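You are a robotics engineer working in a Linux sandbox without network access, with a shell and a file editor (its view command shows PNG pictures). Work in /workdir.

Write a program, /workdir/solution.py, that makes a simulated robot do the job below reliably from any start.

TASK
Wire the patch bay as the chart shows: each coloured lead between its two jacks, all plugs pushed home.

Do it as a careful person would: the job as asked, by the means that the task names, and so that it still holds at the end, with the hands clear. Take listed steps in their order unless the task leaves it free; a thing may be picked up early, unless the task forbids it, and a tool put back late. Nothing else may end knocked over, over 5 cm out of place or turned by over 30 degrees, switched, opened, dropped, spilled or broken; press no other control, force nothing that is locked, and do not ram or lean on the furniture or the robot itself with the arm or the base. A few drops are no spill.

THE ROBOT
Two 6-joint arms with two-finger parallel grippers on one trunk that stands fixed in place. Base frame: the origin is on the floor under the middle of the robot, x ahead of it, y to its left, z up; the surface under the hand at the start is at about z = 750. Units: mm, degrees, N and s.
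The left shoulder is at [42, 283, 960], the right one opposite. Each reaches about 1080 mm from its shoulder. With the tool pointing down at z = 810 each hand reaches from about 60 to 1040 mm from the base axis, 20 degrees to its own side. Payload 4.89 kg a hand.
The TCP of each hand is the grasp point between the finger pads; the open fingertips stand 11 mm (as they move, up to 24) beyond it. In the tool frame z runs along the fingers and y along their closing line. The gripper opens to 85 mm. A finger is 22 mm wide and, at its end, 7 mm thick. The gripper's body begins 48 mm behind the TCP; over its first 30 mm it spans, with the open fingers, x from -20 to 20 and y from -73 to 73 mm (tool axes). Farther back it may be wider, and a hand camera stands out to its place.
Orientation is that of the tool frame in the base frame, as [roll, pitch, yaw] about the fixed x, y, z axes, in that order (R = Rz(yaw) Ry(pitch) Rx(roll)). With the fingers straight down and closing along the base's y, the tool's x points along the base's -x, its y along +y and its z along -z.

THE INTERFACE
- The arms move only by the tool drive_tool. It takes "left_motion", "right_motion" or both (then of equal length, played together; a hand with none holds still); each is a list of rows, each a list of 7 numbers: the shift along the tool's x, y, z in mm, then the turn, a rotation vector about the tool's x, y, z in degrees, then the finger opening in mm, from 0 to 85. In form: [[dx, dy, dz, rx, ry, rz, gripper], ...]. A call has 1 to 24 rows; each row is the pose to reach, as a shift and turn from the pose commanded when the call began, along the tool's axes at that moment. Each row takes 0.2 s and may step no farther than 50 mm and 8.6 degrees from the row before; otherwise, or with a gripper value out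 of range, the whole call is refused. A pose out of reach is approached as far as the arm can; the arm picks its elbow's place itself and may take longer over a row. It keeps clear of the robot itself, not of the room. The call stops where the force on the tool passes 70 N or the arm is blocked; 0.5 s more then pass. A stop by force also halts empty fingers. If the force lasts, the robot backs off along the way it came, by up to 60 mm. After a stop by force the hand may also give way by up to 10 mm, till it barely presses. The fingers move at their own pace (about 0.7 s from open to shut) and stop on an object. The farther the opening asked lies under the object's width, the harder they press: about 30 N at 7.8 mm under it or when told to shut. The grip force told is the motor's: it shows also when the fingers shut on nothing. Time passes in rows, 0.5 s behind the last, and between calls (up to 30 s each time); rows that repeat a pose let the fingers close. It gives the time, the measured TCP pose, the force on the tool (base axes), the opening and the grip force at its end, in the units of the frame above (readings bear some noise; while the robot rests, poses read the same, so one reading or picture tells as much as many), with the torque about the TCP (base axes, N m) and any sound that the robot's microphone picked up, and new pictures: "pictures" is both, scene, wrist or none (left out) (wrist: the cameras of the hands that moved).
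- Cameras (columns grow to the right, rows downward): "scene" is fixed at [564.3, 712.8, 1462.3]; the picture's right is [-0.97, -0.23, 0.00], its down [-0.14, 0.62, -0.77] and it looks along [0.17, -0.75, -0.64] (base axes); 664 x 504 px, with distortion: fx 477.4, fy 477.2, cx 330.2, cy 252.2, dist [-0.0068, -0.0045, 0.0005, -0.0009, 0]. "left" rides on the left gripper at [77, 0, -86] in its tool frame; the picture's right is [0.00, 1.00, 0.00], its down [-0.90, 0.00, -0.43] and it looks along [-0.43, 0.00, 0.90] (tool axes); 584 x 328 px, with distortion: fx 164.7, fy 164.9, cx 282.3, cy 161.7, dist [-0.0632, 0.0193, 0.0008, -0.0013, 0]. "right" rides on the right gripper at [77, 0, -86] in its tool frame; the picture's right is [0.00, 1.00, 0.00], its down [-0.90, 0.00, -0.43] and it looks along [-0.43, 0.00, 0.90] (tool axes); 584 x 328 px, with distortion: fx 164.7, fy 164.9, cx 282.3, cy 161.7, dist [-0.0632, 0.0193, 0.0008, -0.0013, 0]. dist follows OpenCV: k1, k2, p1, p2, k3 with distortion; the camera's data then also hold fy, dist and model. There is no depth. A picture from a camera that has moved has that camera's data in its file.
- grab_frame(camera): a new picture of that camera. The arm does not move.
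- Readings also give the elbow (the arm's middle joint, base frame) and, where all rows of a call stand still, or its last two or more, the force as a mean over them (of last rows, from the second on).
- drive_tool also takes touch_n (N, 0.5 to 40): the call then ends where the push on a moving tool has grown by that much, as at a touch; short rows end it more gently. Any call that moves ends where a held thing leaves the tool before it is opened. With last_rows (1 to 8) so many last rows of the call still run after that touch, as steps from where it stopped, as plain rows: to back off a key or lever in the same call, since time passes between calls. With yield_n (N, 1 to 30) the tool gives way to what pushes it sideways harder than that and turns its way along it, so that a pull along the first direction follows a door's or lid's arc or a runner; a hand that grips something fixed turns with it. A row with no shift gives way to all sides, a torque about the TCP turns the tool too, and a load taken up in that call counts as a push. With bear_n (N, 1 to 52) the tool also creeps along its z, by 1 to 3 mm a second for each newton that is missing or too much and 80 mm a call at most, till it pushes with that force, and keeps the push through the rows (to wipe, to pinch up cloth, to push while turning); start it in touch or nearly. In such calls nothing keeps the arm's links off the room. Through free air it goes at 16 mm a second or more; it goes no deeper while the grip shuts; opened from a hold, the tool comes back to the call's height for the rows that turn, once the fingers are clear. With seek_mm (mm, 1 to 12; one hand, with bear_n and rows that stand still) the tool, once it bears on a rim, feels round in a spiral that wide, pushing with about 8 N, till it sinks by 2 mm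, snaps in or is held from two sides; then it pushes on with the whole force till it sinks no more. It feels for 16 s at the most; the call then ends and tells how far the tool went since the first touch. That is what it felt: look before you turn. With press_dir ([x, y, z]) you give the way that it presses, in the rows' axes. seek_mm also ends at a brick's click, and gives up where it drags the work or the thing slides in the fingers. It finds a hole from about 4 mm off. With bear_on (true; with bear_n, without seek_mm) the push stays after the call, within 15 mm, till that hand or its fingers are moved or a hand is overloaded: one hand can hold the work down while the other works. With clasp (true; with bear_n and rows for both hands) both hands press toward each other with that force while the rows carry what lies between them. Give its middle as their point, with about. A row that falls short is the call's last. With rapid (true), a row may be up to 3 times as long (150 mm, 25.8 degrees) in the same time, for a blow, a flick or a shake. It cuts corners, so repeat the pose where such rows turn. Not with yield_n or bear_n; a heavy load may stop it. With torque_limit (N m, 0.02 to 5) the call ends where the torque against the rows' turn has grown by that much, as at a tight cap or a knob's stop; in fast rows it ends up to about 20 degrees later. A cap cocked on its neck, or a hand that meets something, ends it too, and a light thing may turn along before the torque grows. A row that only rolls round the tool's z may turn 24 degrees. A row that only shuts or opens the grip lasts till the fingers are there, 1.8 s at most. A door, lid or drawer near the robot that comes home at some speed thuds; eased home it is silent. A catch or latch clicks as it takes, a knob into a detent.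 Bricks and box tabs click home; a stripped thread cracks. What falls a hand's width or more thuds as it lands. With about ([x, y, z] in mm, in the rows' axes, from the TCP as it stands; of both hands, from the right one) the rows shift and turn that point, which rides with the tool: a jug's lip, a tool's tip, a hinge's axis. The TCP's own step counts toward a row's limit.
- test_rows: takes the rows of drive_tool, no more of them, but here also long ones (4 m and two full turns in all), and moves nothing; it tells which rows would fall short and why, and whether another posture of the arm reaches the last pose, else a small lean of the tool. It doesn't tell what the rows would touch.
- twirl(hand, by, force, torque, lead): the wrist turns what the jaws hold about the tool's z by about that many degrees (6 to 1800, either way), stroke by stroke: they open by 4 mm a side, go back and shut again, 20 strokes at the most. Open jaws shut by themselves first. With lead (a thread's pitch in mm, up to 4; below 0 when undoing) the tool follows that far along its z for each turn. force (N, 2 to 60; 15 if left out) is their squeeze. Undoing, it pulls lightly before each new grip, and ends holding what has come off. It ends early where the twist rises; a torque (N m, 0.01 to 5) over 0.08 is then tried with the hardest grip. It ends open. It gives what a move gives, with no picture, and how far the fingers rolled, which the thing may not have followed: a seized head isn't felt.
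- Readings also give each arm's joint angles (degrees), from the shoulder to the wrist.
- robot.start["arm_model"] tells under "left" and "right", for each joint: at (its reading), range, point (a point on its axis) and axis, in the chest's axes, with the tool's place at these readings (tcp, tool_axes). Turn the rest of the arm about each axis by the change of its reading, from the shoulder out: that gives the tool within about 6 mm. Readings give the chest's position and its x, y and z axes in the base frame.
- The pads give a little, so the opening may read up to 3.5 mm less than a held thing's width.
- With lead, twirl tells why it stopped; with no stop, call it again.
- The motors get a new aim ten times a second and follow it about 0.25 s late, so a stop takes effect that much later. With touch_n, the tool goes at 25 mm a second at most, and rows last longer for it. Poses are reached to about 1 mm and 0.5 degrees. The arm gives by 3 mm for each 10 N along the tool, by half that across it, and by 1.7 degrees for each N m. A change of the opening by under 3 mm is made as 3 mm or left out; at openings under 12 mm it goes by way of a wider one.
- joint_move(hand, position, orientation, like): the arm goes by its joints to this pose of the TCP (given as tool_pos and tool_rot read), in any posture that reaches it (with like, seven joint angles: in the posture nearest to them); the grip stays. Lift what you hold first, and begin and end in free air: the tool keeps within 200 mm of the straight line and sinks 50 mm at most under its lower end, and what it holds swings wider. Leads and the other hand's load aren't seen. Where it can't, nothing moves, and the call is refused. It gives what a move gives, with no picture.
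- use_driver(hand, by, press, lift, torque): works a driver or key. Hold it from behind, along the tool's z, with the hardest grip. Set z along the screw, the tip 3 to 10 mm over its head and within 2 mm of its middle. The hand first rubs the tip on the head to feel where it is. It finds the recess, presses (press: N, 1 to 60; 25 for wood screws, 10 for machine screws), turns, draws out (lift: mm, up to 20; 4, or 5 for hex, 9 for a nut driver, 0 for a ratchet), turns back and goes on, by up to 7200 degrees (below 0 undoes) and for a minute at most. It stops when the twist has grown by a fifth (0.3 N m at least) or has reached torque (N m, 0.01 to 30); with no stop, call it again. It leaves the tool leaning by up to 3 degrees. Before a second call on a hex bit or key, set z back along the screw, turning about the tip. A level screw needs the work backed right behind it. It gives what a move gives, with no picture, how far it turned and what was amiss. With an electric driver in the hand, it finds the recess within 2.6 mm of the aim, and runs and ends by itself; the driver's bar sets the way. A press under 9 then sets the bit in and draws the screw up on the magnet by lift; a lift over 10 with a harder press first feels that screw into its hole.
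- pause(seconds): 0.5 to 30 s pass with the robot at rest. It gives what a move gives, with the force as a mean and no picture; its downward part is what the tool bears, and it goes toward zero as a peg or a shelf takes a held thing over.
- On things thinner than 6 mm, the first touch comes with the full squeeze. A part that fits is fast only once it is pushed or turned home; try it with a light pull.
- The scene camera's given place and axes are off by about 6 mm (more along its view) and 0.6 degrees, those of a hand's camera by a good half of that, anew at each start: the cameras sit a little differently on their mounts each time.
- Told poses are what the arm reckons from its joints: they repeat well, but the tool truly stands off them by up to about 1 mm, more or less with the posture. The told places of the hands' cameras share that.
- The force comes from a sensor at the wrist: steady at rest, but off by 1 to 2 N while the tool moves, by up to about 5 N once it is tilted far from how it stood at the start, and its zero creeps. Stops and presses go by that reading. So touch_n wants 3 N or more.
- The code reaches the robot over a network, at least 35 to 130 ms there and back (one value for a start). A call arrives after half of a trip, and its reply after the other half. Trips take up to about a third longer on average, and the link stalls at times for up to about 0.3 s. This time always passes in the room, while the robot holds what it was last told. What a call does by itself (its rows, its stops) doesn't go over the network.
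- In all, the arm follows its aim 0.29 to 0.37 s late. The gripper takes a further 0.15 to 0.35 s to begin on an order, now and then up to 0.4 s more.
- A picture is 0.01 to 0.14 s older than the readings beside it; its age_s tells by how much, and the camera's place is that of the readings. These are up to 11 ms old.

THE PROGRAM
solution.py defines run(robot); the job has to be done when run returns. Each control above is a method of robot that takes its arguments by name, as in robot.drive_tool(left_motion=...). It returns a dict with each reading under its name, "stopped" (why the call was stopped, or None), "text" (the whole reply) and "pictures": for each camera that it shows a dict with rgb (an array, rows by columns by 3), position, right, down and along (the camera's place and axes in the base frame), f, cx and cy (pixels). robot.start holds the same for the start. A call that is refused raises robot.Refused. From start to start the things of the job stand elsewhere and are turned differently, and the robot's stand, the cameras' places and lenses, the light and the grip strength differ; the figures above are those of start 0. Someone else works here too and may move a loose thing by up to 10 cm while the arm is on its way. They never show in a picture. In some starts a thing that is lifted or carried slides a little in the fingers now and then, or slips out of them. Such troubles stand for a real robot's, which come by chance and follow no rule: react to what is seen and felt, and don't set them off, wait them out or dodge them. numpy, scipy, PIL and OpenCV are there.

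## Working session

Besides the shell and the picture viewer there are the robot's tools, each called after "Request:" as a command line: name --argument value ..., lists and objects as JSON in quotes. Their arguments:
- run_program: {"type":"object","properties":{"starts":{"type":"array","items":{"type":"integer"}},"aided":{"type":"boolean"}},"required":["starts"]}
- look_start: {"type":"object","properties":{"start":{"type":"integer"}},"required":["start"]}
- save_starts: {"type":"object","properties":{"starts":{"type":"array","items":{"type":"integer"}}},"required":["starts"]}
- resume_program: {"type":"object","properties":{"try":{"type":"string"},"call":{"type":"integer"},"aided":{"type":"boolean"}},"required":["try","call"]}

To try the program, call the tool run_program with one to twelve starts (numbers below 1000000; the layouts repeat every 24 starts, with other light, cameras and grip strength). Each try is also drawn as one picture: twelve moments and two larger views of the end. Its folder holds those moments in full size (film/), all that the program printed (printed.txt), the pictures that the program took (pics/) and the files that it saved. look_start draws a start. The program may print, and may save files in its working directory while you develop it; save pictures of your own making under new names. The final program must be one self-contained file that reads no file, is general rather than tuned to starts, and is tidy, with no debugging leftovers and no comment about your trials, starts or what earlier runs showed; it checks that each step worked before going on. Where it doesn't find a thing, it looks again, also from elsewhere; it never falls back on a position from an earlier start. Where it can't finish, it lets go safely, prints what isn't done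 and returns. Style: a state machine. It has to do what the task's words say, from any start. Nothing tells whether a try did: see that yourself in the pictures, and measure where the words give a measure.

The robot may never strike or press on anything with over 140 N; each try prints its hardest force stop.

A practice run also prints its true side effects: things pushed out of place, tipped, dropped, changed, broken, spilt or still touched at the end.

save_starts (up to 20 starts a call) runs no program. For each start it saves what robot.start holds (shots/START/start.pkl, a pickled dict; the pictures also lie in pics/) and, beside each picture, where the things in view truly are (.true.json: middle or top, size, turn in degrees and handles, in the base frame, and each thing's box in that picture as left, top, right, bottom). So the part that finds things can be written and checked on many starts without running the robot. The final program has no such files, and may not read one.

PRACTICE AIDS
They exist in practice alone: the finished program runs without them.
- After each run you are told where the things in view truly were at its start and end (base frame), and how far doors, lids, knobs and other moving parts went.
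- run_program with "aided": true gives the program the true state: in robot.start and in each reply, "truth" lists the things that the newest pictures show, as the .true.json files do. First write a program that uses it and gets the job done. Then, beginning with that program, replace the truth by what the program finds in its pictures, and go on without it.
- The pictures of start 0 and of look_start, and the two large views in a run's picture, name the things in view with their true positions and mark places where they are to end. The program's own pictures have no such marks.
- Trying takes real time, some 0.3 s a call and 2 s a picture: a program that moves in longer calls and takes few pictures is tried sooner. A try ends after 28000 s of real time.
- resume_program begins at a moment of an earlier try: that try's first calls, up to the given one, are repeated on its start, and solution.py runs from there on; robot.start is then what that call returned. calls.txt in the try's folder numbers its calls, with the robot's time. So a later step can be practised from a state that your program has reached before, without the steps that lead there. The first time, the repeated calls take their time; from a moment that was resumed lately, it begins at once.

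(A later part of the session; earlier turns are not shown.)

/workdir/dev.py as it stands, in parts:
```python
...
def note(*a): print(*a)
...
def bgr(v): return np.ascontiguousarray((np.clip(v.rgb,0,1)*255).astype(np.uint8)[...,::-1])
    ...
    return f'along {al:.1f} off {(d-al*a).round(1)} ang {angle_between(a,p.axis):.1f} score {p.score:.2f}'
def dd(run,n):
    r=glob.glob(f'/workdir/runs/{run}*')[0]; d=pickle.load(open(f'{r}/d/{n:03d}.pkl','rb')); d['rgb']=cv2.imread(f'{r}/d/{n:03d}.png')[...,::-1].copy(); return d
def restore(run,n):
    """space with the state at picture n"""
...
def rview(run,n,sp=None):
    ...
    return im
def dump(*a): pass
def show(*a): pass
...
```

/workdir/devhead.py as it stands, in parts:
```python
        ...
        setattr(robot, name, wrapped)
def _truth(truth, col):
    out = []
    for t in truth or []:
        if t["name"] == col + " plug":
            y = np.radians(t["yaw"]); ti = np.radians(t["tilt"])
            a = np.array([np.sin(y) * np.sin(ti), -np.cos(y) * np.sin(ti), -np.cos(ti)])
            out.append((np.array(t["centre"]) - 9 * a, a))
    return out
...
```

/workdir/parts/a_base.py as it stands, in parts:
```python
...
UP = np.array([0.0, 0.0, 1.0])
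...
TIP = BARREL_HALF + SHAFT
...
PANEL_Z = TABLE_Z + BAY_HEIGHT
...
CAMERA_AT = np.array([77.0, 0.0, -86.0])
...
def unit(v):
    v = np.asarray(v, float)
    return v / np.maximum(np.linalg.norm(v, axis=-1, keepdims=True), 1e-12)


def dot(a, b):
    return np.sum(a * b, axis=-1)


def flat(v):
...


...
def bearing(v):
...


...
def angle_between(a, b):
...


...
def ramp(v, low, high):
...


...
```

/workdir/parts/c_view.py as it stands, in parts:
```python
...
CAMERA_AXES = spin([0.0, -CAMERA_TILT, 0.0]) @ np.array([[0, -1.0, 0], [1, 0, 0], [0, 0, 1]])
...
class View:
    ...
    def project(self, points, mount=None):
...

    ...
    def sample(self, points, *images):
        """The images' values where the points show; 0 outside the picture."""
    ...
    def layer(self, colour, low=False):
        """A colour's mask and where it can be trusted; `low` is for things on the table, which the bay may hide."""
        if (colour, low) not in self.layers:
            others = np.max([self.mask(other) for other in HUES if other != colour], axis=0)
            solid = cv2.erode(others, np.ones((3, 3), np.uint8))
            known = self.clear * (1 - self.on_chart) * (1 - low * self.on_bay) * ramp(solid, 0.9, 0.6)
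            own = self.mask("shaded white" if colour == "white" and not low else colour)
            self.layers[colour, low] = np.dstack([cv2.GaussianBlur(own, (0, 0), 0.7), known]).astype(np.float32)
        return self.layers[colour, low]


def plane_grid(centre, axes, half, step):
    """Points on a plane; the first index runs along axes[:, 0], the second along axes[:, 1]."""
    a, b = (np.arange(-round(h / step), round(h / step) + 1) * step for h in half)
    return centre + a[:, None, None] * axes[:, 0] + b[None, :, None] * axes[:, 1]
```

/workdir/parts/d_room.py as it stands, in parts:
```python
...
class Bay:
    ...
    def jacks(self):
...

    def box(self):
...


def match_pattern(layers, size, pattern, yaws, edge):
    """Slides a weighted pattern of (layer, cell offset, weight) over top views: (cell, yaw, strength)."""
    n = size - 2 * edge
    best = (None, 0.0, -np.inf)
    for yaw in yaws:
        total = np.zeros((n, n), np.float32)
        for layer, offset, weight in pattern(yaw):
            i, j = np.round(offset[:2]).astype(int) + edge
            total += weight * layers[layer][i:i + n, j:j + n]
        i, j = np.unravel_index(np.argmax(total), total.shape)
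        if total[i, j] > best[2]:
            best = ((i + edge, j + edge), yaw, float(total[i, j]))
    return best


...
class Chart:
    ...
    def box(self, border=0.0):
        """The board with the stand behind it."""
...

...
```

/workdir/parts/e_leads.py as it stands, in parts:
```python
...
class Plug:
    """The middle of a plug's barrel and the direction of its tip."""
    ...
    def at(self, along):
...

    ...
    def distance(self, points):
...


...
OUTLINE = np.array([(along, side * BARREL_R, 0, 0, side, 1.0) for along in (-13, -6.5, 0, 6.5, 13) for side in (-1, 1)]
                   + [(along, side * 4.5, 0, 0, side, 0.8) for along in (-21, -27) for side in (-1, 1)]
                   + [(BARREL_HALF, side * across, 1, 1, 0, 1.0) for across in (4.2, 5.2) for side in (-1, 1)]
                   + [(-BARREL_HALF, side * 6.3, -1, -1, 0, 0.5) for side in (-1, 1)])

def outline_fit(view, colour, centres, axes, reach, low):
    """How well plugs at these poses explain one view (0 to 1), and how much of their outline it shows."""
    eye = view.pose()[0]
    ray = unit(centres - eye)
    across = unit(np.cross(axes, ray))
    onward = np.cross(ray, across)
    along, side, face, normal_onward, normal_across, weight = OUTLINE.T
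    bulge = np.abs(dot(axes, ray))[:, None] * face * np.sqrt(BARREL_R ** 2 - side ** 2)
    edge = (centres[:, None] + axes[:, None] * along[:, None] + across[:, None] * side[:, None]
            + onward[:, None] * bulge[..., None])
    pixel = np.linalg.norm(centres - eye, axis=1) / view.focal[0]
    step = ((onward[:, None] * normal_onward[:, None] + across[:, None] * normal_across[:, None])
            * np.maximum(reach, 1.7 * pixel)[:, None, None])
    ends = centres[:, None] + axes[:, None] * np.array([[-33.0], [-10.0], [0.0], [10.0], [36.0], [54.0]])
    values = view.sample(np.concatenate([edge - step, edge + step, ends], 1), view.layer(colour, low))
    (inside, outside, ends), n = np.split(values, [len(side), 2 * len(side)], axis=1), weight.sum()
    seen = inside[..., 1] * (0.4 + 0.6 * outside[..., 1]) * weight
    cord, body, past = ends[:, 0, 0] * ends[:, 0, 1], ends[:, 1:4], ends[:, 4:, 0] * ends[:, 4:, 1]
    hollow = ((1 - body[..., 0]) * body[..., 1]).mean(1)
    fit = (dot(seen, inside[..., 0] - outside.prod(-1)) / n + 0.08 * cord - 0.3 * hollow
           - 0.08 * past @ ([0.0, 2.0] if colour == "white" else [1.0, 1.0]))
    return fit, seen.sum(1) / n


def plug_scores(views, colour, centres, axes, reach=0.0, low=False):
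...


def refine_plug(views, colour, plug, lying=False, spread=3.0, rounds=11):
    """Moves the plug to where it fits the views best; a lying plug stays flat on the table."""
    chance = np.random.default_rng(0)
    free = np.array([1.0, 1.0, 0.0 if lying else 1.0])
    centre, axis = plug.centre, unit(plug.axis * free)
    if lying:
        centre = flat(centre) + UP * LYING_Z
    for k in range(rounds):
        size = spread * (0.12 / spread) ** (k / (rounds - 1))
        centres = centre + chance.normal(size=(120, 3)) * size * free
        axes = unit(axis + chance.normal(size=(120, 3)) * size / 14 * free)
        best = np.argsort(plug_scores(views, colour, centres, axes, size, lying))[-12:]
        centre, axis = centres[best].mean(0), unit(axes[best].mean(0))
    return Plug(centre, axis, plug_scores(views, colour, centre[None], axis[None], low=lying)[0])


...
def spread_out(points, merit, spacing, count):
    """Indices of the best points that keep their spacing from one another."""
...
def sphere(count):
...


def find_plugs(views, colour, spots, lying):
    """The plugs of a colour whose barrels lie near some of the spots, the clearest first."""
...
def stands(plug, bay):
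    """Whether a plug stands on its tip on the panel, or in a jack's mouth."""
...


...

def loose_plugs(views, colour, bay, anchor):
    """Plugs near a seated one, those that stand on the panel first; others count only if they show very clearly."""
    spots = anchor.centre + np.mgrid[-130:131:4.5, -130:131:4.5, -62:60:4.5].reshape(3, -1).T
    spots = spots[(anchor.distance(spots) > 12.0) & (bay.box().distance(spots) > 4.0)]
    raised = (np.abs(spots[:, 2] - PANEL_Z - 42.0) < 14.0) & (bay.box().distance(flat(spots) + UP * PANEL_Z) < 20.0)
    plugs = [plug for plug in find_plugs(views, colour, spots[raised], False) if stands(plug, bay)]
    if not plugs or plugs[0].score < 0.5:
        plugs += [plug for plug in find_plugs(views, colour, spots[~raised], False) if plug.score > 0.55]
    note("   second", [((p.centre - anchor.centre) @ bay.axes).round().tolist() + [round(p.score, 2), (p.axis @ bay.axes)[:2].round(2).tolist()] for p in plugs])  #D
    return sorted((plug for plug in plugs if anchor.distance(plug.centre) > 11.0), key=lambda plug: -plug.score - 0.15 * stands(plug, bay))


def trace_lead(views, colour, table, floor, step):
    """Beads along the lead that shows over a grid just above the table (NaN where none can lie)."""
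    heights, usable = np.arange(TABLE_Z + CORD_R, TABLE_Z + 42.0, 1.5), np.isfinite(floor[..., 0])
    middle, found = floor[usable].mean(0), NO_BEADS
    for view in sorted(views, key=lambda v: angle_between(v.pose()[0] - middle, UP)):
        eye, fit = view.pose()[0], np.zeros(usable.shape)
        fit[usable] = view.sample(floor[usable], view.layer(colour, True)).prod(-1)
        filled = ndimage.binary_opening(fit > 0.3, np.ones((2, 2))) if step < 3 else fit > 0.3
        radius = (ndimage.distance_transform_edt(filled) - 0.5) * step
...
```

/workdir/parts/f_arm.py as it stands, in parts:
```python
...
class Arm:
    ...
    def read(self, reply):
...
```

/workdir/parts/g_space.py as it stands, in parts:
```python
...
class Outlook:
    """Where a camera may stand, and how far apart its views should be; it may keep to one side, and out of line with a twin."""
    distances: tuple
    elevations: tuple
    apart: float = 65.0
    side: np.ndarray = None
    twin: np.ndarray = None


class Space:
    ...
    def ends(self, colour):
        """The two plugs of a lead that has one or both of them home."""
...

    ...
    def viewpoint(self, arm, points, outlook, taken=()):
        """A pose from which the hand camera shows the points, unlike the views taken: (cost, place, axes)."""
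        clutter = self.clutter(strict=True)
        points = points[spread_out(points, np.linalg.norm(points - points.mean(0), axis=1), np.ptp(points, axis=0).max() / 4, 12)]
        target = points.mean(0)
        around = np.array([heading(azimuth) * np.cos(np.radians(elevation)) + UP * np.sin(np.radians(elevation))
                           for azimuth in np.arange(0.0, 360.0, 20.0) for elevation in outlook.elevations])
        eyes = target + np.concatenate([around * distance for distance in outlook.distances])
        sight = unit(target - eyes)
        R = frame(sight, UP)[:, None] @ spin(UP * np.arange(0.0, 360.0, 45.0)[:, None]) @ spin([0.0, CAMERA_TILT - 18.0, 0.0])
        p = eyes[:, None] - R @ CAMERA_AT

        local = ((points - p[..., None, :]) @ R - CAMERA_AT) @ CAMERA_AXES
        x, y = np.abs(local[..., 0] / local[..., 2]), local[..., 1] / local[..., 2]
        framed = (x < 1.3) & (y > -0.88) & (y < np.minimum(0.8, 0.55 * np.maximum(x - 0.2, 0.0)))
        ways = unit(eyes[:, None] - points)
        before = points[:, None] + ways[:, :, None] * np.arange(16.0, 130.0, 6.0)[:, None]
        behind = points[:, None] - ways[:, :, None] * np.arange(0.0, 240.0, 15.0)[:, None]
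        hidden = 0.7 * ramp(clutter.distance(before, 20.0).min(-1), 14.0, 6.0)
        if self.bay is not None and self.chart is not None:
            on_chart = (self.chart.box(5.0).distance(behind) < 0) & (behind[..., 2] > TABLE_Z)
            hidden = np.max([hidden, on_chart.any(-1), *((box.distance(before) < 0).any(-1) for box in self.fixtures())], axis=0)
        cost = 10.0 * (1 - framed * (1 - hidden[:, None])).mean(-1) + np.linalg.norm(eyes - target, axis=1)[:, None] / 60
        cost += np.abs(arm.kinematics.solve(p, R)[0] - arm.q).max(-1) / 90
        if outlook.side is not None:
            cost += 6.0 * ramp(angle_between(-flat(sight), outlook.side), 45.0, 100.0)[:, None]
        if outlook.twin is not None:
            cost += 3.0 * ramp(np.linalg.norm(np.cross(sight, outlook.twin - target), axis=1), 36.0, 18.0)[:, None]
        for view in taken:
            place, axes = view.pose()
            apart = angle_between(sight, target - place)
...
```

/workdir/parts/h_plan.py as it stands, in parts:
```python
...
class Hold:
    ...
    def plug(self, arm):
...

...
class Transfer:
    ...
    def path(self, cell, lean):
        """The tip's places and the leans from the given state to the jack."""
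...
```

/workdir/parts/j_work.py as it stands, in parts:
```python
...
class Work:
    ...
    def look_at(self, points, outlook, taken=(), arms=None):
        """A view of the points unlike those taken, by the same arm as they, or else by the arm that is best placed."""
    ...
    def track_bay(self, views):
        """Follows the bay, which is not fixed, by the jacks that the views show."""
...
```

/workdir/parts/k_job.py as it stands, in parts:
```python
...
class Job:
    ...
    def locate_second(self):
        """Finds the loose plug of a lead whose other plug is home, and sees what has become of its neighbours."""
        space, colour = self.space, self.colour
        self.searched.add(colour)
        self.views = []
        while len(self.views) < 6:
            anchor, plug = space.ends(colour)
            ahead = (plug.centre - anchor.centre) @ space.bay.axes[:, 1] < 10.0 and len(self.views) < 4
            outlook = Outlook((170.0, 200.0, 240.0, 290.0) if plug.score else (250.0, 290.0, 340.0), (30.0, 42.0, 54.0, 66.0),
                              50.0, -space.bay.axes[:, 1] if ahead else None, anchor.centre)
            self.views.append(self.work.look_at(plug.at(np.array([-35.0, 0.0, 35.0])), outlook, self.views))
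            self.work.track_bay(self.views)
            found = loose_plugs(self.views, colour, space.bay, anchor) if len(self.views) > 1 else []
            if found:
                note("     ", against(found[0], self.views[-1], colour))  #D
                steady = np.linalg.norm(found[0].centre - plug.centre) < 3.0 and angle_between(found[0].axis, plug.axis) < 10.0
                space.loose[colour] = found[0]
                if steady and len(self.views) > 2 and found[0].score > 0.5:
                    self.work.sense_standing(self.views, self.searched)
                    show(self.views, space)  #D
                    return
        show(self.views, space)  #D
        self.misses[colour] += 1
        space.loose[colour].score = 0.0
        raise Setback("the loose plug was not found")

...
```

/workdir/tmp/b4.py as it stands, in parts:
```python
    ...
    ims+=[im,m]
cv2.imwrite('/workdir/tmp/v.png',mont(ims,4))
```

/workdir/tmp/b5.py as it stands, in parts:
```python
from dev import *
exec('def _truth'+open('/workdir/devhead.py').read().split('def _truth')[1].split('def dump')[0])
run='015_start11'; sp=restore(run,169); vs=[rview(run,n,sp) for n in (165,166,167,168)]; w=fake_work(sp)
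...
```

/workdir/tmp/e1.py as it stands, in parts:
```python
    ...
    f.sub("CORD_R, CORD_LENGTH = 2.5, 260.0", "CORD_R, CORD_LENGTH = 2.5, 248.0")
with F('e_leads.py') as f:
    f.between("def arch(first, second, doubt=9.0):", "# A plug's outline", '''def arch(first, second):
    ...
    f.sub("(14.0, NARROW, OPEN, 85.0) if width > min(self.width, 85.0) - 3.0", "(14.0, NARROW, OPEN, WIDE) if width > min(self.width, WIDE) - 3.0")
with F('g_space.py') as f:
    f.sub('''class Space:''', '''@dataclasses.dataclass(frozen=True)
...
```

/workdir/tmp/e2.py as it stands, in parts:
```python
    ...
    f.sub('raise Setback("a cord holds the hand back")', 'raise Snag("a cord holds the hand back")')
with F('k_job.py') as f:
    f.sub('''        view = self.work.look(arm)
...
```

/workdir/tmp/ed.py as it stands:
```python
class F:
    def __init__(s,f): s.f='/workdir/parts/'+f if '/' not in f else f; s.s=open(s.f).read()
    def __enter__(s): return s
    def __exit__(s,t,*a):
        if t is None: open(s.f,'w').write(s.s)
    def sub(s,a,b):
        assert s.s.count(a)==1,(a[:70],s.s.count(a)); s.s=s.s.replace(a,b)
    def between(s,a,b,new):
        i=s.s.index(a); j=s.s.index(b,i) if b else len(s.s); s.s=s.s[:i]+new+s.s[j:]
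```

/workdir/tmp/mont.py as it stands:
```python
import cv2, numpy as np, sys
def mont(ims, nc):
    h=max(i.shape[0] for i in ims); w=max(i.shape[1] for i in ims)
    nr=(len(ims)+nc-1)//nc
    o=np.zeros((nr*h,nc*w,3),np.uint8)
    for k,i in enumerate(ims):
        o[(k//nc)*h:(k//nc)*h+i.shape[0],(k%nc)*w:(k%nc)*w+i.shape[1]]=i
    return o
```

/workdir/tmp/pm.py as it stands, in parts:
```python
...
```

```bash
cd /workdir; cat > tmp/sb <<'EOF'
#!/usr/bin/env python3
import sys,glob,re,itertools
for d in sorted(glob.glob(f'/workdir/runs/{sys.argv[1]}*'),key=lambda d:int(d.split('start')[-1].split('_')[0])):
    L=open(d+'/log.txt').read().splitlines(); st=''; out=[]; snaps=0
    for l in L:
        m=re.match(r'\[ *([\d.]+) c(\d+) p(\d+)\] (.*)',l)
        if not m: continue
        if m[4].startswith('STATE'): st=m[4][6:]
        if 'snap' in m[4] and 'sound' in m[4]: snaps+=1
        if m[4].startswith(('SETBACK','CRASH','ABORT')) or 'tug ' in m[4] or 'STOPPED' in m[4] or ('sound' in m[4] and 'snap' not in m[4]): out.append((f"{st}: {m[4].replace('SETBACK ','').replace('the ','').strip()[:48]}",m[3]))
    print(d.split('/')[-1],'snaps',snaps,L[-1][1:7].strip(),'s',L[-1].split('] ')[-1])
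    for k,g in itertools.groupby(out,key=lambda o:o[0]): print('   ',k,'p'+','.join(o[1] for o in g))
EOF
chmod +x tmp/sb; tmp/sb 016
```

```text
016_start1 snaps 4 1479.8 s END real 1441
    bring_first green: lead does not hang freely p79,86,93,100,112,119,126,133
    check_second white: loose plug was not found p155
    recover white: ABORT p155
016_start2 snaps 0 343.0 s END real 277
    take_first red: plug is not where it was p18,23,28,33,38,43,48,53
    move_lead blue: cord is not where it was p58
    recover blue: ABORT p58
016_start3 snaps 8 1412.1 s END real 1368
    check_second white: loose plug was not found p87
    accept_second white: loose plug was not found p94,101
    unplug white: sound ['heard: pop'] p103
    check_second white: loose plug was not found p114
    accept_second white: loose plug was not found p121,128
    unplug white: sound ['heard: pop'] p130
    check_second white: loose plug was not found p141
    accept_second white: loose plug was not found p148
    check_second white: loose plug was not found p169
    recover white: ABORT p169
016_start7 snaps 8 1743.8 s END real 1550
    check_second white: loose plug was not found p127
    accept_second white: loose plug was not found p138,145
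    unplug white: sound ['heard: pop'] p147
    check_second white: loose plug was not found p158
    accept_second white: loose plug was not found p165,172
    unplug white: sound ['heard: pop'] p174
    check_second white: loose plug was not found p185
    accept_second white: loose plug was not found p196
    check_second white: loose plug was not found p217
    recover white: ABORT p217
016_start8 snaps 4 887.6 s END real 878
    clear_neighbour yellow: lead cannot be taken hold of p46,53
    find_lead yellow: yellow lead is not where it was p56,59,62
    clear_neighbour yellow: lead cannot be taken hold of p69,76,83
    check_second white: loose plug was not found p122
    recover white: ABORT p122
016_start12 snaps 8 1795.3 s END real 1711
    check_second white: loose plug was not found p108
    accept_second white: loose plug was not found p115,122
    unplug white: sound ['heard: pop'] p124
    check_second white: loose plug was not found p135
    accept_second white: loose plug was not found p142,149
    unplug white: sound ['heard: pop'] p151
    check_second white: loose plug was not found p162
    accept_second white: loose plug was not found p169
    check_second white: loose plug was not found p194
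    recover white: ABORT p194
016_start13 snaps 4 823.3 s END real 828
    move_lead white: arm fell short p86
    recover white: arm fell short p86,86
    recover white: STOPPED stopped in row 2 (left hand): force on t p86
    recover white: stopped in row 2 (left hand): force on tool pass p86
    recover white: sound ['heard: thud'] p86
    check_second red: STOPPED stopped in row 19 (left hand): force on  p92
    check_second red: stopped in row 19 (left hand): force on tool pas p92
    find_lead white: STOPPED stopped in row 15 (left hand): force on  p93
    find_lead white: stopped in row 15 (left hand): force on tool pas p93
    find_lead white: STOPPED stopped in row 11 (left hand): force on  p95
    find_lead white: stopped in row 11 (left hand): force on tool pas p95
    find_lead white: STOPPED stopped in row 4 (right hand): force on  p97
    find_lead white: stopped in row 4 (right hand): force on tool pas p97
    find_lead white: STOPPED stopped in row 15 (left hand): force on  p98
    find_lead white: stopped in row 15 (left hand): force on tool pas p98
    recover white: ABORT p98
016_start15 snaps 14 2345.8 s END real 2417
    move_lead blue: no free way was found p31
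    recover blue: no free way was found p31,31,31
    seat_plug red: plug does not find its jack p211
    take_second blue: no free way was found p232
016_start17 snaps 14 2415.4 s END real 2251
    check_second white: loose plug was not found p108
    seat_plug yellow: plug wedges in its jack p234
016_start19 snaps 13 2500.7 s END real 2433
    take_second green: fingers stopped at 4 mm p179
    seat_plug green: plug does not find its jack p190
    take_second yellow: loose plug cannot be brought to its jack p227,231,236
    unplug yellow: sound ['heard: pop'] p238
    take_second blue: loose plug cannot be brought to its jack p264,268
    take_second blue: no free way was found p272
    take_second blue: loose plug cannot be brought to its jack p276
    recover blue: ABORT p276
016_start20 snaps 14 2533.9 s END real 2489
    find_lead yellow: yellow lead is not where it was p47
    check_second white: loose plug was not found p99
    take_second white: loose plug was not found p204
    take_second green: stopped in row 12 (right hand): force on tool ch p228
    recover green: sound ['heard: pop'] p228
    choose_lead green: sound ['heard: thud'] p228
    choose_lead green: tug stopped in row 5 (right hand): force on tool p228
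    choose_lead green: a cord holds hand back p228
016_start23 snaps 5 914.3 s END real 950
    check_second white: loose plug was not found p104
    choose_lead white: no free way was found p104,104,104,104,104,104,104,104
    recover white: ABORT p104
```

```bash
cd /workdir; grep -A30 "STATE check_second white" runs/016_start12/log.txt | grep "second \[\|TRUE" | head -10 | cut -c1-170;  grep -A30 "STATE check_second white" runs/016_start7/log.txt | grep "second \[\|TRUE" | head -8 | cut -c1-170; cat > tmp/b6.py <<'EOF'
from dev import *
exec('def _truth'+open('/workdir/devhead.py').read().split('def _truth')[1].split('def dump')[0])
ims=[]
for a in sys.argv[2:]:
    run,n=a.split('/'); run=run.replace('s','_start'); n=int(n); c=sys.argv[1]
    sp=restore(run,n); v=rview(run,n,sp); tr=_truth(v.truth,c); an=sp.ends(c)[0].centre
    ctr=max(tr,key=lambda t:np.linalg.norm(t[0]-an))[0] if len(tr)==2 else sp.loose[c].centre
    u,w=v.project(ctr).astype(int); r=32
    def crop(im): return cv2.resize(cv2.getRectSubPix(im,(2*r,2*r),(float(u),float(w))),None,fx=3,fy=3,interpolation=cv2.INTER_CUBIC)
    l=v.layer(c); m=(np.dstack([l[...,0],l[...,0]*.6+l[...,1]*.3,l[...,0]])*255).astype(np.uint8)
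    ims.append(np.vstack([crop(bgr(v)),crop(m)]))
cv2.imwrite('/workdir/tmp/v.png',mont(ims,8))
EOF
./py tmp/b6.py white 016s12/103 016s12/104 016s12/105 016s12/106 016s7/122 016s7/123 016s7/124 016s7/125 016s3/82 016s3/83 016s3/84 016s3/85 016s1/150 016s1/151 016s23/100 016s23/101
```

```text
[ 996.0 c495 p104]    second []
[1001.2 c497 p105]    second [[-36.0, -27.0, 19.0, 0.52, [0.33, -0.44]]]
[1001.2 c497 p105]       TRUE along 5.3 off [ 1.6  5.4 -2.1] ang 37.2
[1006.6 c499 p106]    second []
[1011.7 c501 p107]    second [[-35.0, -26.0, 20.0, 0.43, [0.24, -0.33]]]
[1011.7 c501 p107]       TRUE along 5.5 off [ 3.   4.3 -1.4] ang 30.9
[1017.4 c503 p108]    second [[-34.0, -25.0, 21.0, 0.39, [0.18, -0.28]]]
[1017.4 c503 p108]       TRUE along 5.1 off [ 3.6  2.9 -0.8] ang 29.1
[1243.9 c616 p131]    second []
[1249.5 c618 p132]    second [[-37.0, 70.0, -50.0, 0.56, [0.27, 0.88]]]
[1058.1 c476 p123]    second []
[1063.3 c478 p124]    second []
[1067.9 c480 p125]    second []
[1073.8 c482 p126]    second [[-29.0, -30.0, 19.0, 0.4, [0.17, 0.01]]]
[1073.8 c482 p126]       TRUE along 8.2 off [ 0.1 -0.   0. ] ang 17.2
[1078.6 c484 p127]    second [[-30.0, -29.0, 19.0, 0.36, [0.19, -0.0]]]
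[1078.6 c484 p127]       TRUE along 7.9 off [ 0.4  0.5 -0. ] ang 16.9
[1277.0 c568 p154]    second []Traceback (most recent call last):
  File "/workdir/tmp/b6.py", line 6, in <module>
    sp=restore(run,n); v=rview(run,n,sp); tr=_truth(v.truth,c); an=sp.ends(c)[0].centre
  File "/workdir/dev.py", line 41, in restore
    d=dd(run,n); s=int(glob.glob(f'/workdir/runs/{run}*')[0].split('start')[-1].split('_')[0])
  File "/workdir/dev.py", line 38, in dd
    r=glob.glob(f'/workdir/runs/{run}*')[0]; d=pickle.load(open(f'{r}/d/{n:03d}.pkl','rb')); d['rgb']=cv2.imread(f'{r}/d/{n:03d}.png')[...,::-1].copy(); return d
                                                           ~~~~^^^^^^^^^^^^^^^^^^^^^^^^^^^
FileNotFoundError: [Errno 2] No such file or directory: '/workdir/runs/016_start13/d/150.pkl'
```

View /workdir/tmp/v.png

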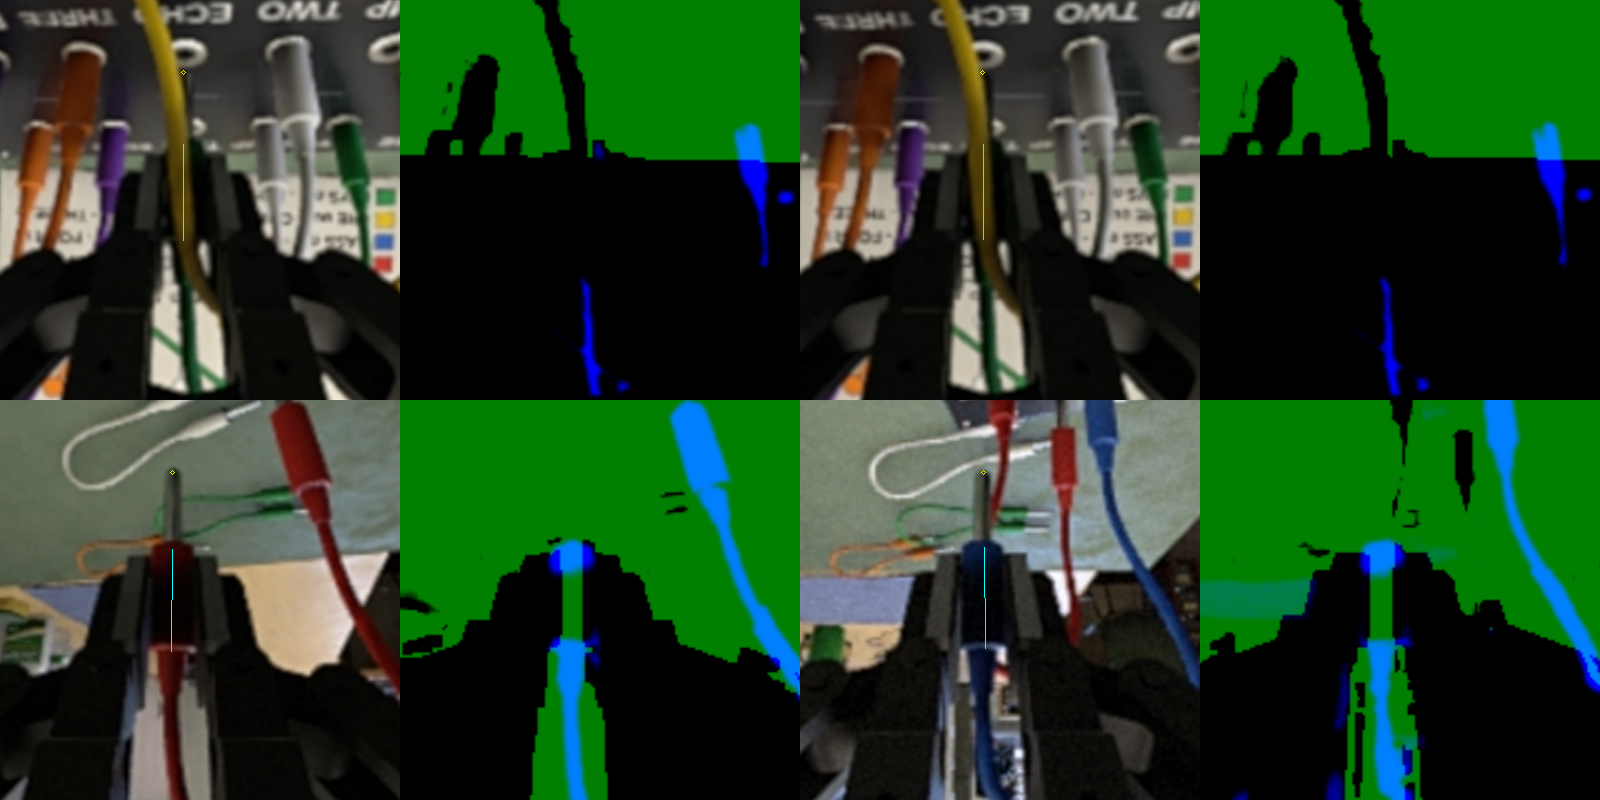

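```bash
cd /workdir; python3 - <<'EOF'
s=open('dev.py').read()
s=s.replace("def dd(run,n):","def rundir(run): return (glob.glob(f'/workdir/runs/{run}')+sorted(glob.glob(f'/workdir/runs/{run}*')))[0]\ndef dd(run,n):").replace("r=glob.glob(f'/workdir/runs/{run}*')[0];","r=rundir(run);").replace("int(glob.glob(f'/workdir/runs/{run}*')[0].split","int(rundir(run).split")
s+="exec('def _truth'+open('/workdir/devhead.py').read().split('def _truth')[1].split('def dump')[0])\n"
open('dev.py','w').write(s)
EOF
./py tmp/b6.py white 016s12/103 016s12/104 016s12/105 016s12/106 016s7/122 016s7/123 016s7/124 016s7/125 016s3/82 016s3/83 016s3/84 016s3/85 016s1/150 016s1/151 016s23/100 016s23/101
```

```text
(no output)
```

View /workdir/tmp/v.png

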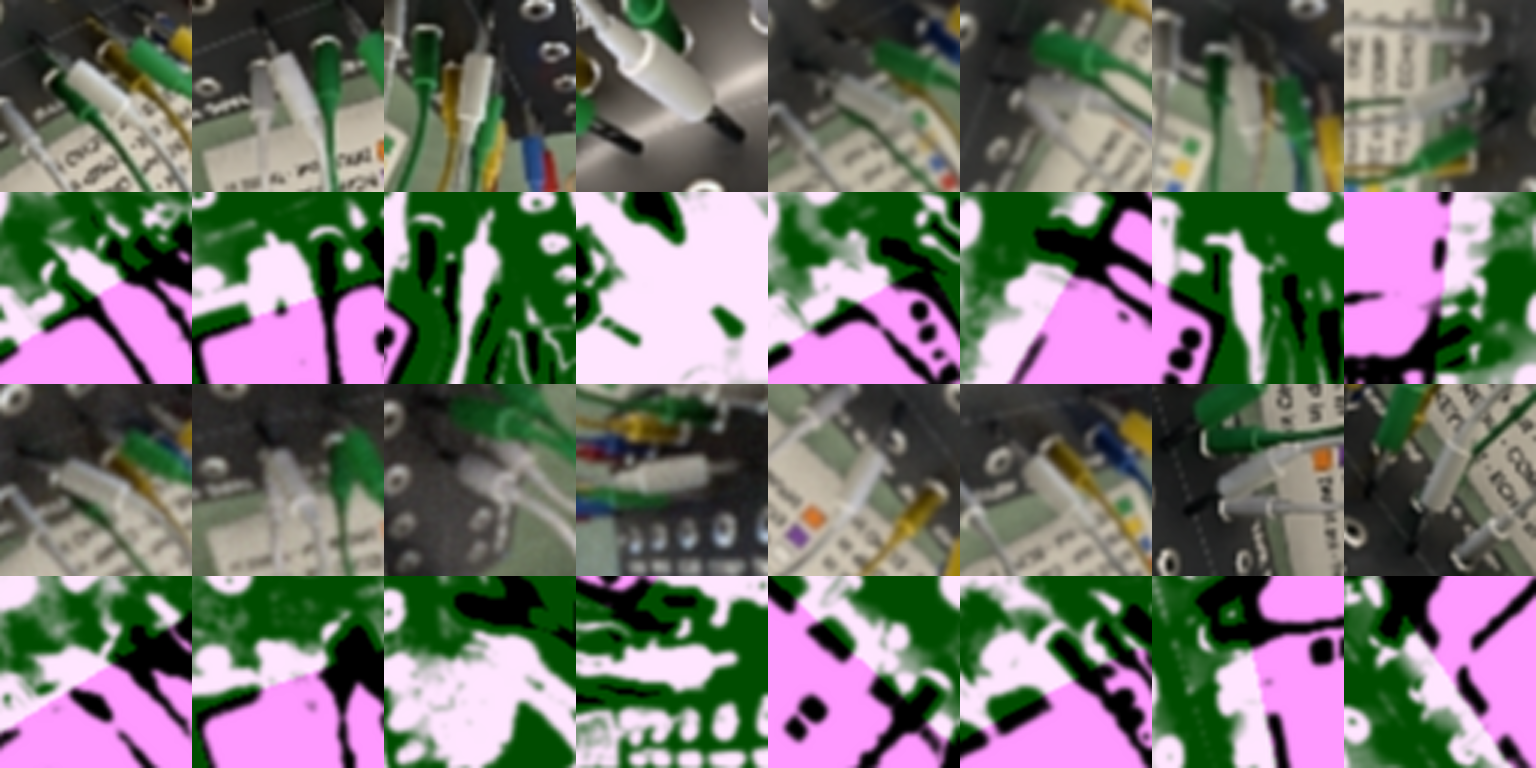

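```bash
cd /workdir
cd tmp; cat > e3.py <<'EOF'
from ed import F
with F('c_view.py') as f:
    f.sub('''        return self.layers[colour, low]

''', '''        return self.layers[colour, low]

    @functools.cached_property
    def shades(self):
        """Brightness and tint, scaled so that a step of 1 is a clear edge; then how white a pixel is, and whether it shows."""
        red, green, blue = np.moveaxis(np.log(cv2.GaussianBlur(self.rgb, (0, 0), 0.6) + 0.03), -1, 0)
        tints = cv2.GaussianBlur(np.dstack([red - blue, red + blue - 2 * green]), (0, 0), 0.8)
        white = (ramp(np.abs(tints[..., 0] - 0.06), 0.26, 0.14) * ramp(np.abs(tints[..., 1] + 0.04), 0.22, 0.12)
                 * ramp(self.grey / self.mat_level, 0.35, 0.6))
        return np.dstack([3.0 * green, 6.0 * tints, white * self.clear]).astype(np.float32)

''')
with F('e_leads.py') as f:
    f.sub('''    values = view.sample(np.concatenate([edge - step, edge + step, ends], 1), view.layer(colour, low))
''', '''    if colour == "white" and not low:
        return contrast_fit(view, edge, step, ends[:, 1:4])
    values = view.sample(np.concatenate([edge - step, edge + step, ends], 1), view.layer(colour, low))
''')
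    f.sub('''def outline_fit(''', '''def contrast_fit(view, edge, step, body):
    """The fit of a white plug before things that may be white too: it must be even along its barrel and change at its outline."""
    count, weight = len(OUTLINE), OUTLINE[:, -1] / OUTLINE[:, -1].sum()
    inside, outside, body = np.split(view.sample(np.concatenate([edge - step, edge + step, body], 1), view.shades), [count, 2 * count], axis=1)
    seen = view.sample(edge, view.clear) * weight
    change = (inside - outside)[..., :3]
    change = np.linalg.norm(change, axis=-1) * np.where(change[..., 0] > 0, 1.0, 0.6)
    lines = np.stack([inside[:, 0:10:2, 0], inside[:, 1:10:2, 0]], 1)
    uneven = np.minimum(np.abs(np.diff(lines, axis=-1)).mean((1, 2)) + np.abs(np.diff(body[..., 0], axis=-1)).mean(1), 1.0)
    fit = dot(seen, (0.3 + 0.7 * inside[..., 3]) * np.tanh(1.4 * change))
    return fit - seen.sum(1) * (0.4 * uneven + 0.4 * (1 - body[..., 3]).mean(1)), seen.sum(1)


def outline_fit(''')
    f.sub('''def refine_plug(views, colour, plug, lying=False, spread=3.0, rounds=11):
    """Moves the plug to where it fits the views best; a lying plug stays flat on the table."""''',
    '''def refine_plug(views, colour, plug, lying=False, spread=3.0, rounds=11, bay=None):
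    """Moves the plug to where it fits the views best; a lying plug stays flat on the table, and no tip sinks into a given bay."""''')
    f.sub('''        best = np.argsort(plug_scores(views, colour, centres, axes, size, lying))[-12:]
''', '''        sunk = bay.sunk(centres + TIP * axes) if bay else 0.0
        best = np.argsort(plug_scores(views, colour, centres, axes, size, lying) - 0.03 * sunk)[-12:]
''')
    f.between("def loose_plugs(views", "def trace_lead", '''def standing_plugs(views, colour, bay, anchor):
    """Plugs that stand on their tips on the panel near a seated one, and lean more or less toward it."""
    ways = sphere(300)[240:]
    spots = plane_grid(flat(anchor.centre), bay.axes, (100.0, 100.0), 4.0).reshape(-1, 3)
    spots = spots[np.linalg.norm(flat(spots - anchor.centre), axis=1) > 16.0]
    spots, axes = np.repeat(spots, len(ways), axis=0), np.tile(-ways, (len(spots), 1))
    centres = spots + UP * (PANEL_Z - 1.0 - TIP * axes[:, 2:])
    likely = (bay.box().distance(centres + TIP * axes) < 2.0) & (dot(flat(axes), unit(flat(spots - anchor.centre))) > -0.15)
    centres, axes = centres[likely], axes[likely]
    likely = np.mean([view.sample(centres, view.layer(colour)) @ [1.0, -1.0] for view in views], axis=0) > -0.45
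    centres, axes = centres[likely], axes[likely]
    if len(centres) == 0:
        return []
    scores = plug_scores(views, colour, centres, axes, 3.0)
    guesses = spread_out(np.c_[centres, 25.0 * axes], scores, 9.0, 5)
    plugs = [refine_plug(views, colour, Plug(centres[k], axes[k]), bay=bay) for k in guesses if scores[k] > 0.15]
    return [plug for plug in plugs if stands(plug, bay) and plug.score > 0.35]


def loose_plugs(views, colour, bay, anchor):
    """Plugs near a seated one, those that stand on the panel first; others count only if they show very clearly."""
    plugs = standing_plugs(views, colour, bay, anchor)
    if max((plug.score for plug in plugs), default=0.0) < 0.55:
        spots = anchor.centre + np.mgrid[-150:151:4.5, -150:151:4.5, -62:60:4.5].reshape(3, -1).T
        spots = spots[(anchor.distance(spots) > 12.0) & (bay.box().distance(spots) > 4.0)]
        plugs += [plug for plug in find_plugs(views, colour, spots, False) if plug.score > 0.55 and bay.sunk(plug.at(TIP)) < 6.0]
    plugs = sorted((plug for plug in plugs if anchor.distance(plug.centre) > 11.0), key=lambda plug: -plug.score - 0.15 * stands(plug, bay))
    note("   second", [((p.centre - anchor.centre) @ bay.axes).round().tolist() + [round(p.score, 2), (p.axis @ bay.axes)[:2].round(2).tolist()] for p in plugs[:3]])  #D
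    return plugs


''')
with F('d_room.py') as f:
    f.sub('''

def match_pattern(''', '''
    def sunk(self, tips):
        """How deep these tips would be in the case, where there is no jack to take them."""
        off_jack = np.linalg.norm(flat(tips[..., None, :] - self.jacks()), axis=-1).min(-1)
        return np.maximum(-2.0 - self.box().distance(tips), 0.0) * ramp(off_jack, 4.0, 8.0)


def match_pattern(''')
EOF
python3 e3.py; cd ..; cat > tmp/b7.py <<'EOF'
from dev import *
import re,os
note0=note
def episodes(run,colour):
    L=open(rundir(run)+'/log.txt').read().splitlines(); st=[(int(m[1]),m[2],m[3]) for m in (re.match(r'\[.* p(\d+)\] STATE (\w+) (\w+)',l) for l in L) if m]
    for (n,s,c),(n2,_,_) in zip(st,st[1:]):
        if c==colour and s in('find_second','check_second','accept_second','take_second') and n2-n>=3:
            ns=[k for k in range(n+1,n2+1) if dd(run,k)['cam']!='scene']
            if s=='take_second' and run<'016': continue
            yield ns
import dev; dev.note=lambda *a:None
colour=sys.argv[1]; K=int(sys.argv[2]); errs=[]
for r in sys.argv[3:]:
  for run in sorted(os.path.basename(d) for d in glob.glob(f'/workdir/runs/{r}*')):
    out=[]
    for ns in list(episodes(run,colour))[:3]:
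        ns=ns[:K]
        if len(ns)<K: continue
        sp=restore(run,ns[-1]); vs=[rview(run,n,sp) for n in ns]; an=sp.ends(colour)[0]
        tr=[t for v in vs for t in v.truth if t['name']==colour+' plug' and np.linalg.norm(np.array(t['centre'])-an.at(9.))>12]
        if not tr: continue
        t=tr[-1]; f=loose_plugs(vs,colour,sp.bay,an)
        if not f: out.append('none'); errs.append((99,99,0)); continue
        p=f[0]; e=np.linalg.norm(p.at(9.)-t['centre']); a=angle_between(p.axis,-UP)-t['tilt']; errs.append((e,abs(a),p.score))
        riv=[q.score for q in f if np.linalg.norm(q.centre-p.centre)>9]
        out.append(f"p{ns[0]} {e:.1f}mm {a:.0f}d s{p.score:.2f}"+(f"/{max(riv):.2f}" if riv else ''))
    if out: print(run,' | '.join(out))
errs=np.array(errs); print('n',len(errs),'median',np.median(errs,0).round(2),'bad',(errs[:,0]>4).sum(),'tilt>7',(errs[:,1]>7).sum())
EOF
time ./py tmp/b7.py white 3 015 016
```

```text
015_start0 p99 1.5mm -4d s0.72 | p105 1.4mm -1d s0.83
015_start10 p116 1.5mm -4d s0.77/0.46 | p122 0.5mm -0d s0.87 | p194 0.5mm -1d s0.90/0.45
015_start11 p91 1.7mm 8d s0.72 | p157 1.6mm 2d s0.68
015_start14 p111 2.5mm -1d s0.76 | p117 1.0mm -7d s0.83 | p175 1.9mm 5d s0.77
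015_start5 p96 3.0mm 2d s0.73 | p102 2.9mm 4d s0.81/0.43 | p168 1.8mm 3d s0.78
015_start6 p93 0.7mm 2d s0.78 | p156 1.9mm 1d s0.80/0.61
015_start9 p91 1.9mm -4d s0.76 | p147 0.9mm -2d s0.84/0.51
016_start1 p150 1.7mm -1d s0.76/0.48
016_start12 p103 5.9mm 6d s0.75 | p110 1.8mm 0d s0.88 | p117 1.5mm -0d s0.88
016_start15 p103 1.4mm -0d s0.80/0.51 | p164 2.0mm -2d s0.71
016_start17 p103 2.4mm 3d s0.75/0.51 | p110 3.0mm -3d s0.79 | p194 1.0mm -3d s0.84
016_start19 p97 1.9mm 3d s0.81 | p171 2.5mm 2d s0.84 | p206 2.3mm -1d s0.80
016_start20 p94 2.6mm 7d s0.76 | p101 1.3mm -8d s0.84 | p188 2.6mm 3d s0.78
016_start23 p99 0.7mm 2d s0.79
016_start3 p82 7.5mm 12d s0.68/0.50 | p89 5.1mm 3d s0.63 | p96 6.9mm 10d s0.64
016_start7 p122 2.5mm 14d s0.69 | p133 3.2mm 15d s0.67 | p140 2.2mm 9d s0.67
016_start8 p117 1.8mm -4d s0.66
n 40 median [1.87 2.85 0.78] bad 4 tilt>7 7
real	1m3.420s
user	0m57.913s
sys	0m6.416s
```

```bash
cd /workdir; (./py tmp/b7.py green 3 016 | tail -12 > tmp/o1.txt &  ./py tmp/b7.py blue 3 016 | tail -12 > tmp/o2.txt; wait; cat tmp/o1.txt tmp/o2.txt); cd tmp; cat > e4.py <<'EOF'
from ed import F
with F('e_leads.py') as f:
    f.sub("seen.sum(1) * (0.4 * uneven", "seen.sum(1) * (0.06 + 0.4 * uneven")
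    f.sub("default=0.0) < 0.55:", "default=0.0) < 0.65:")
    f.sub("-plug.score - 0.15 * stands(plug, bay))", "-plug.score - 0.08 * stands(plug, bay))")
with F('g_space.py') as f:
    f.sub("    apart: float = 65.0\n", "    apart: float = 65.0\n    raised: float = 18.0\n")
    f.sub('''"""Where a camera may stand, and how far apart its views should be; it may keep to one side, and out of line with a twin."""''',
          '''"""Where a camera may stand, how far apart its views should be and how high in the picture the thing should show.

    The camera may be asked to keep to one side of the thing, and out of line with its twin."""''')
    f.sub("CAMERA_TILT - 18.0", "CAMERA_TILT - outlook.raised")
    f.sub("np.linalg.norm(eyes - target, axis=1)[:, None] / 60", "4.0 * np.log(np.linalg.norm(eyes - target, axis=1) / 100)[:, None]")
with F('k_job.py') as f:
    f.between("            outlook = Outlook((170.0, 200.0, 240.0, 290.0) if plug.score", "            self.work.track_bay(self.views)", '''            outlook = Outlook((125.0, 150.0, 180.0, 220.0, 280.0) if plug.score else (200.0, 240.0, 290.0), (36.0, 46.0, 56.0, 66.0),
                              50.0, 27.0, -space.bay.axes[:, 1] if ahead else None, anchor.centre)
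            self.views.append(self.work.look_at(plug.at(np.array([-24.0, 0.0, 24.0])), outlook, self.views))
''')
EOF
python3 e4.py; cd ..; cat > tmp/b8.py <<'EOF'
from dev import *
class V:
    def __init__(s,p,R): s.p=p+R@CAMERA_AT; s.R=R@CAMERA_AXES
    def pose(s): return s.p,s.R
for run,n,c,arm in (('016_start12',102,'white',1),('016_start3',81,'white',0),('016_start15',163,'white',1),('016_start17',193,'white',1)):
    sp=restore(run,n); a,p=sp.ends(c); tk=[]; out=[]
    for k in range(4):
        p.score=float(k>0 or n>150)
        o=Outlook((125.0, 150.0, 180.0, 220.0, 280.0) if p.score else (200.0, 240.0, 290.0), (36.0, 46.0, 56.0, 66.0),50.,27.,-sp.bay.axes[:,1],a.centre)
        t=time.time(); c,pp,R=sp.viewpoint(sp.arms[arm],p.at(np.array([-24.,0,24])),o,tk); tk.append(V(pp,R))
        d=(tk[-1].p-p.centre)@sp.bay.axes; out.append((round(c,1),round(bearing(d)),round(90-angle_between(d,UP)),round(np.linalg.norm(d)),round(90-angle_between(R[:,0],UP))))
    print(run,out,round(time.time()-t,1))
EOF
./py tmp/b8.py
```

```text
016_start12 p82 5.9mm 2d s0.62
016_start13 p78 1.4mm 1d s0.82
016_start15 p83 4.2mm 16d s0.57 | p174 1.0mm 2d s0.79 | p184 1.9mm 1d s0.79
016_start17 p83 0.4mm -4d s0.85 | p160 2.5mm -2d s0.92/0.53 | p210 1.9mm -1d s0.83
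016_start19 p79 1.4mm -2d s0.88 | p176 2.0mm -3d s0.86 | p181 4.8mm -13d s0.73
016_start20 p76 1.6mm -7d s0.79 | p214 2.1mm -8d s0.76 | p222 3.1mm -3d s0.65
016_start23 p80 1.7mm -2d s0.76
016_start3 p69 0.7mm 3d s0.75
016_start7 p100 0.7mm 2d s0.75
016_start8 p99 1.0mm -4d s0.82
n 18 median [1.8  2.37 0.79] bad 3 tilt>7 3
016_start1 p37 1.2mm -1d s0.84
016_start12 p44 5.6mm 1d s0.59
016_start13 p42 2.5mm 2d s0.82/0.53 | p88 1.0mm 0d s0.86
016_start15 p47 1.7mm -1d s0.83 | p201 0.8mm -2d s0.91/0.36 | p213 2.0mm 1d s0.87/0.38
016_start17 p45 0.7mm -2d s0.86/0.45 | p252 1.8mm 1d s0.92
016_start19 p42 2.0mm -1d s0.94/0.37 | p262 2.9mm 2d s0.88/0.60 | p266 2.9mm 1d s0.92/0.36
016_start20 p42 1.6mm -3d s0.92 | p240 3.1mm 2d s0.76 | p265 2.2mm 1d s0.74
016_start23 p42 2.4mm -0d s0.82
016_start3 p37 2.1mm -0d s0.80
016_start7 p55 2.4mm -3d s0.84
016_start8 p37 3.6mm 1d s0.87
n 19 median [2.11 1.03 0.86] bad 1 tilt>7 0
016_start12 [(4.7, -60, 36, 200, -1), (7.0, -20, 36, 125, -1), (7.3, -120, 36, 125, -1), (11.6, -80, 46, 125, 28)] 0.1
016_start3 [(6.0, -49, 46, 200, 42), (6.7, -129, 36, 125, -1), (8.6, -9, 36, 125, -1), (10.5, -89, 46, 125, -1)] 0.3
016_start15 [(3.1, -65, 36, 150, 34), (6.6, -105, 36, 180, -1), (8.4, -45, 36, 220, -36), (10.9, -145, 36, 220, 34)] 0.2
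016_start17 [(3.1, -54, 36, 150, -1), (6.8, -94, 36, 150, 52), (9.5, -134, 36, 150, 34), (9.6, -14, 36, 280, -56)] 0.1
```

```bash
cd /workdir; sed -i 's/{run}\*/{run}/; ' tmp/lg 2>/dev/null; grep -h "hanging" runs/016_start1/log.txt | sed -n 4,6p | cut -c1-150; grep -h "last look" runs/016_start2/log.txt | head -3 | cut -c1-150; python3 tmp/pm.py 3 0.85 016s1/79 016s1/86 016s1/o77 016s2/o17 016s2/18 016s2/58
```

```text
[ 665.0 c290 p79]    hanging [ 37.  27. -68.] [-0.2] 0.15 TRUE along 52.4 off [18.2 25.2 -3.6] ang 18.9
[ 737.3 c318 p86]    hanging [ 31.  20. -68.] [-0.2] 0.21 TRUE along 48.9 off [ 7.1 21.6 -3. ] ang 16.7
[ 819.8 c348 p93]    hanging [ 36.  26. -62.] [-0.2] 0.17 TRUE along 42.8 off [12.1 27.9 -3.2] ang 17.0
[ 105.1 c43 p18]    last look [0.1 0.1 0. ] 0.9 0.08 1.0 | TRUE along 1.0 off [-1.4  0.   0. ] ang 1.6
[ 133.6 c54 p23]    last look [ 0.1 -0.1  0. ] 0.4 0.04 1.0 | TRUE along 1.0 off [-1.4  0.   0. ] ang 1.2
[ 160.9 c65 p28]    last look [ 0. -0.  0.] 0.4 0.03 1.0 | TRUE along 0.9 off [-1.5  0.   0. ] ang 1.3
```

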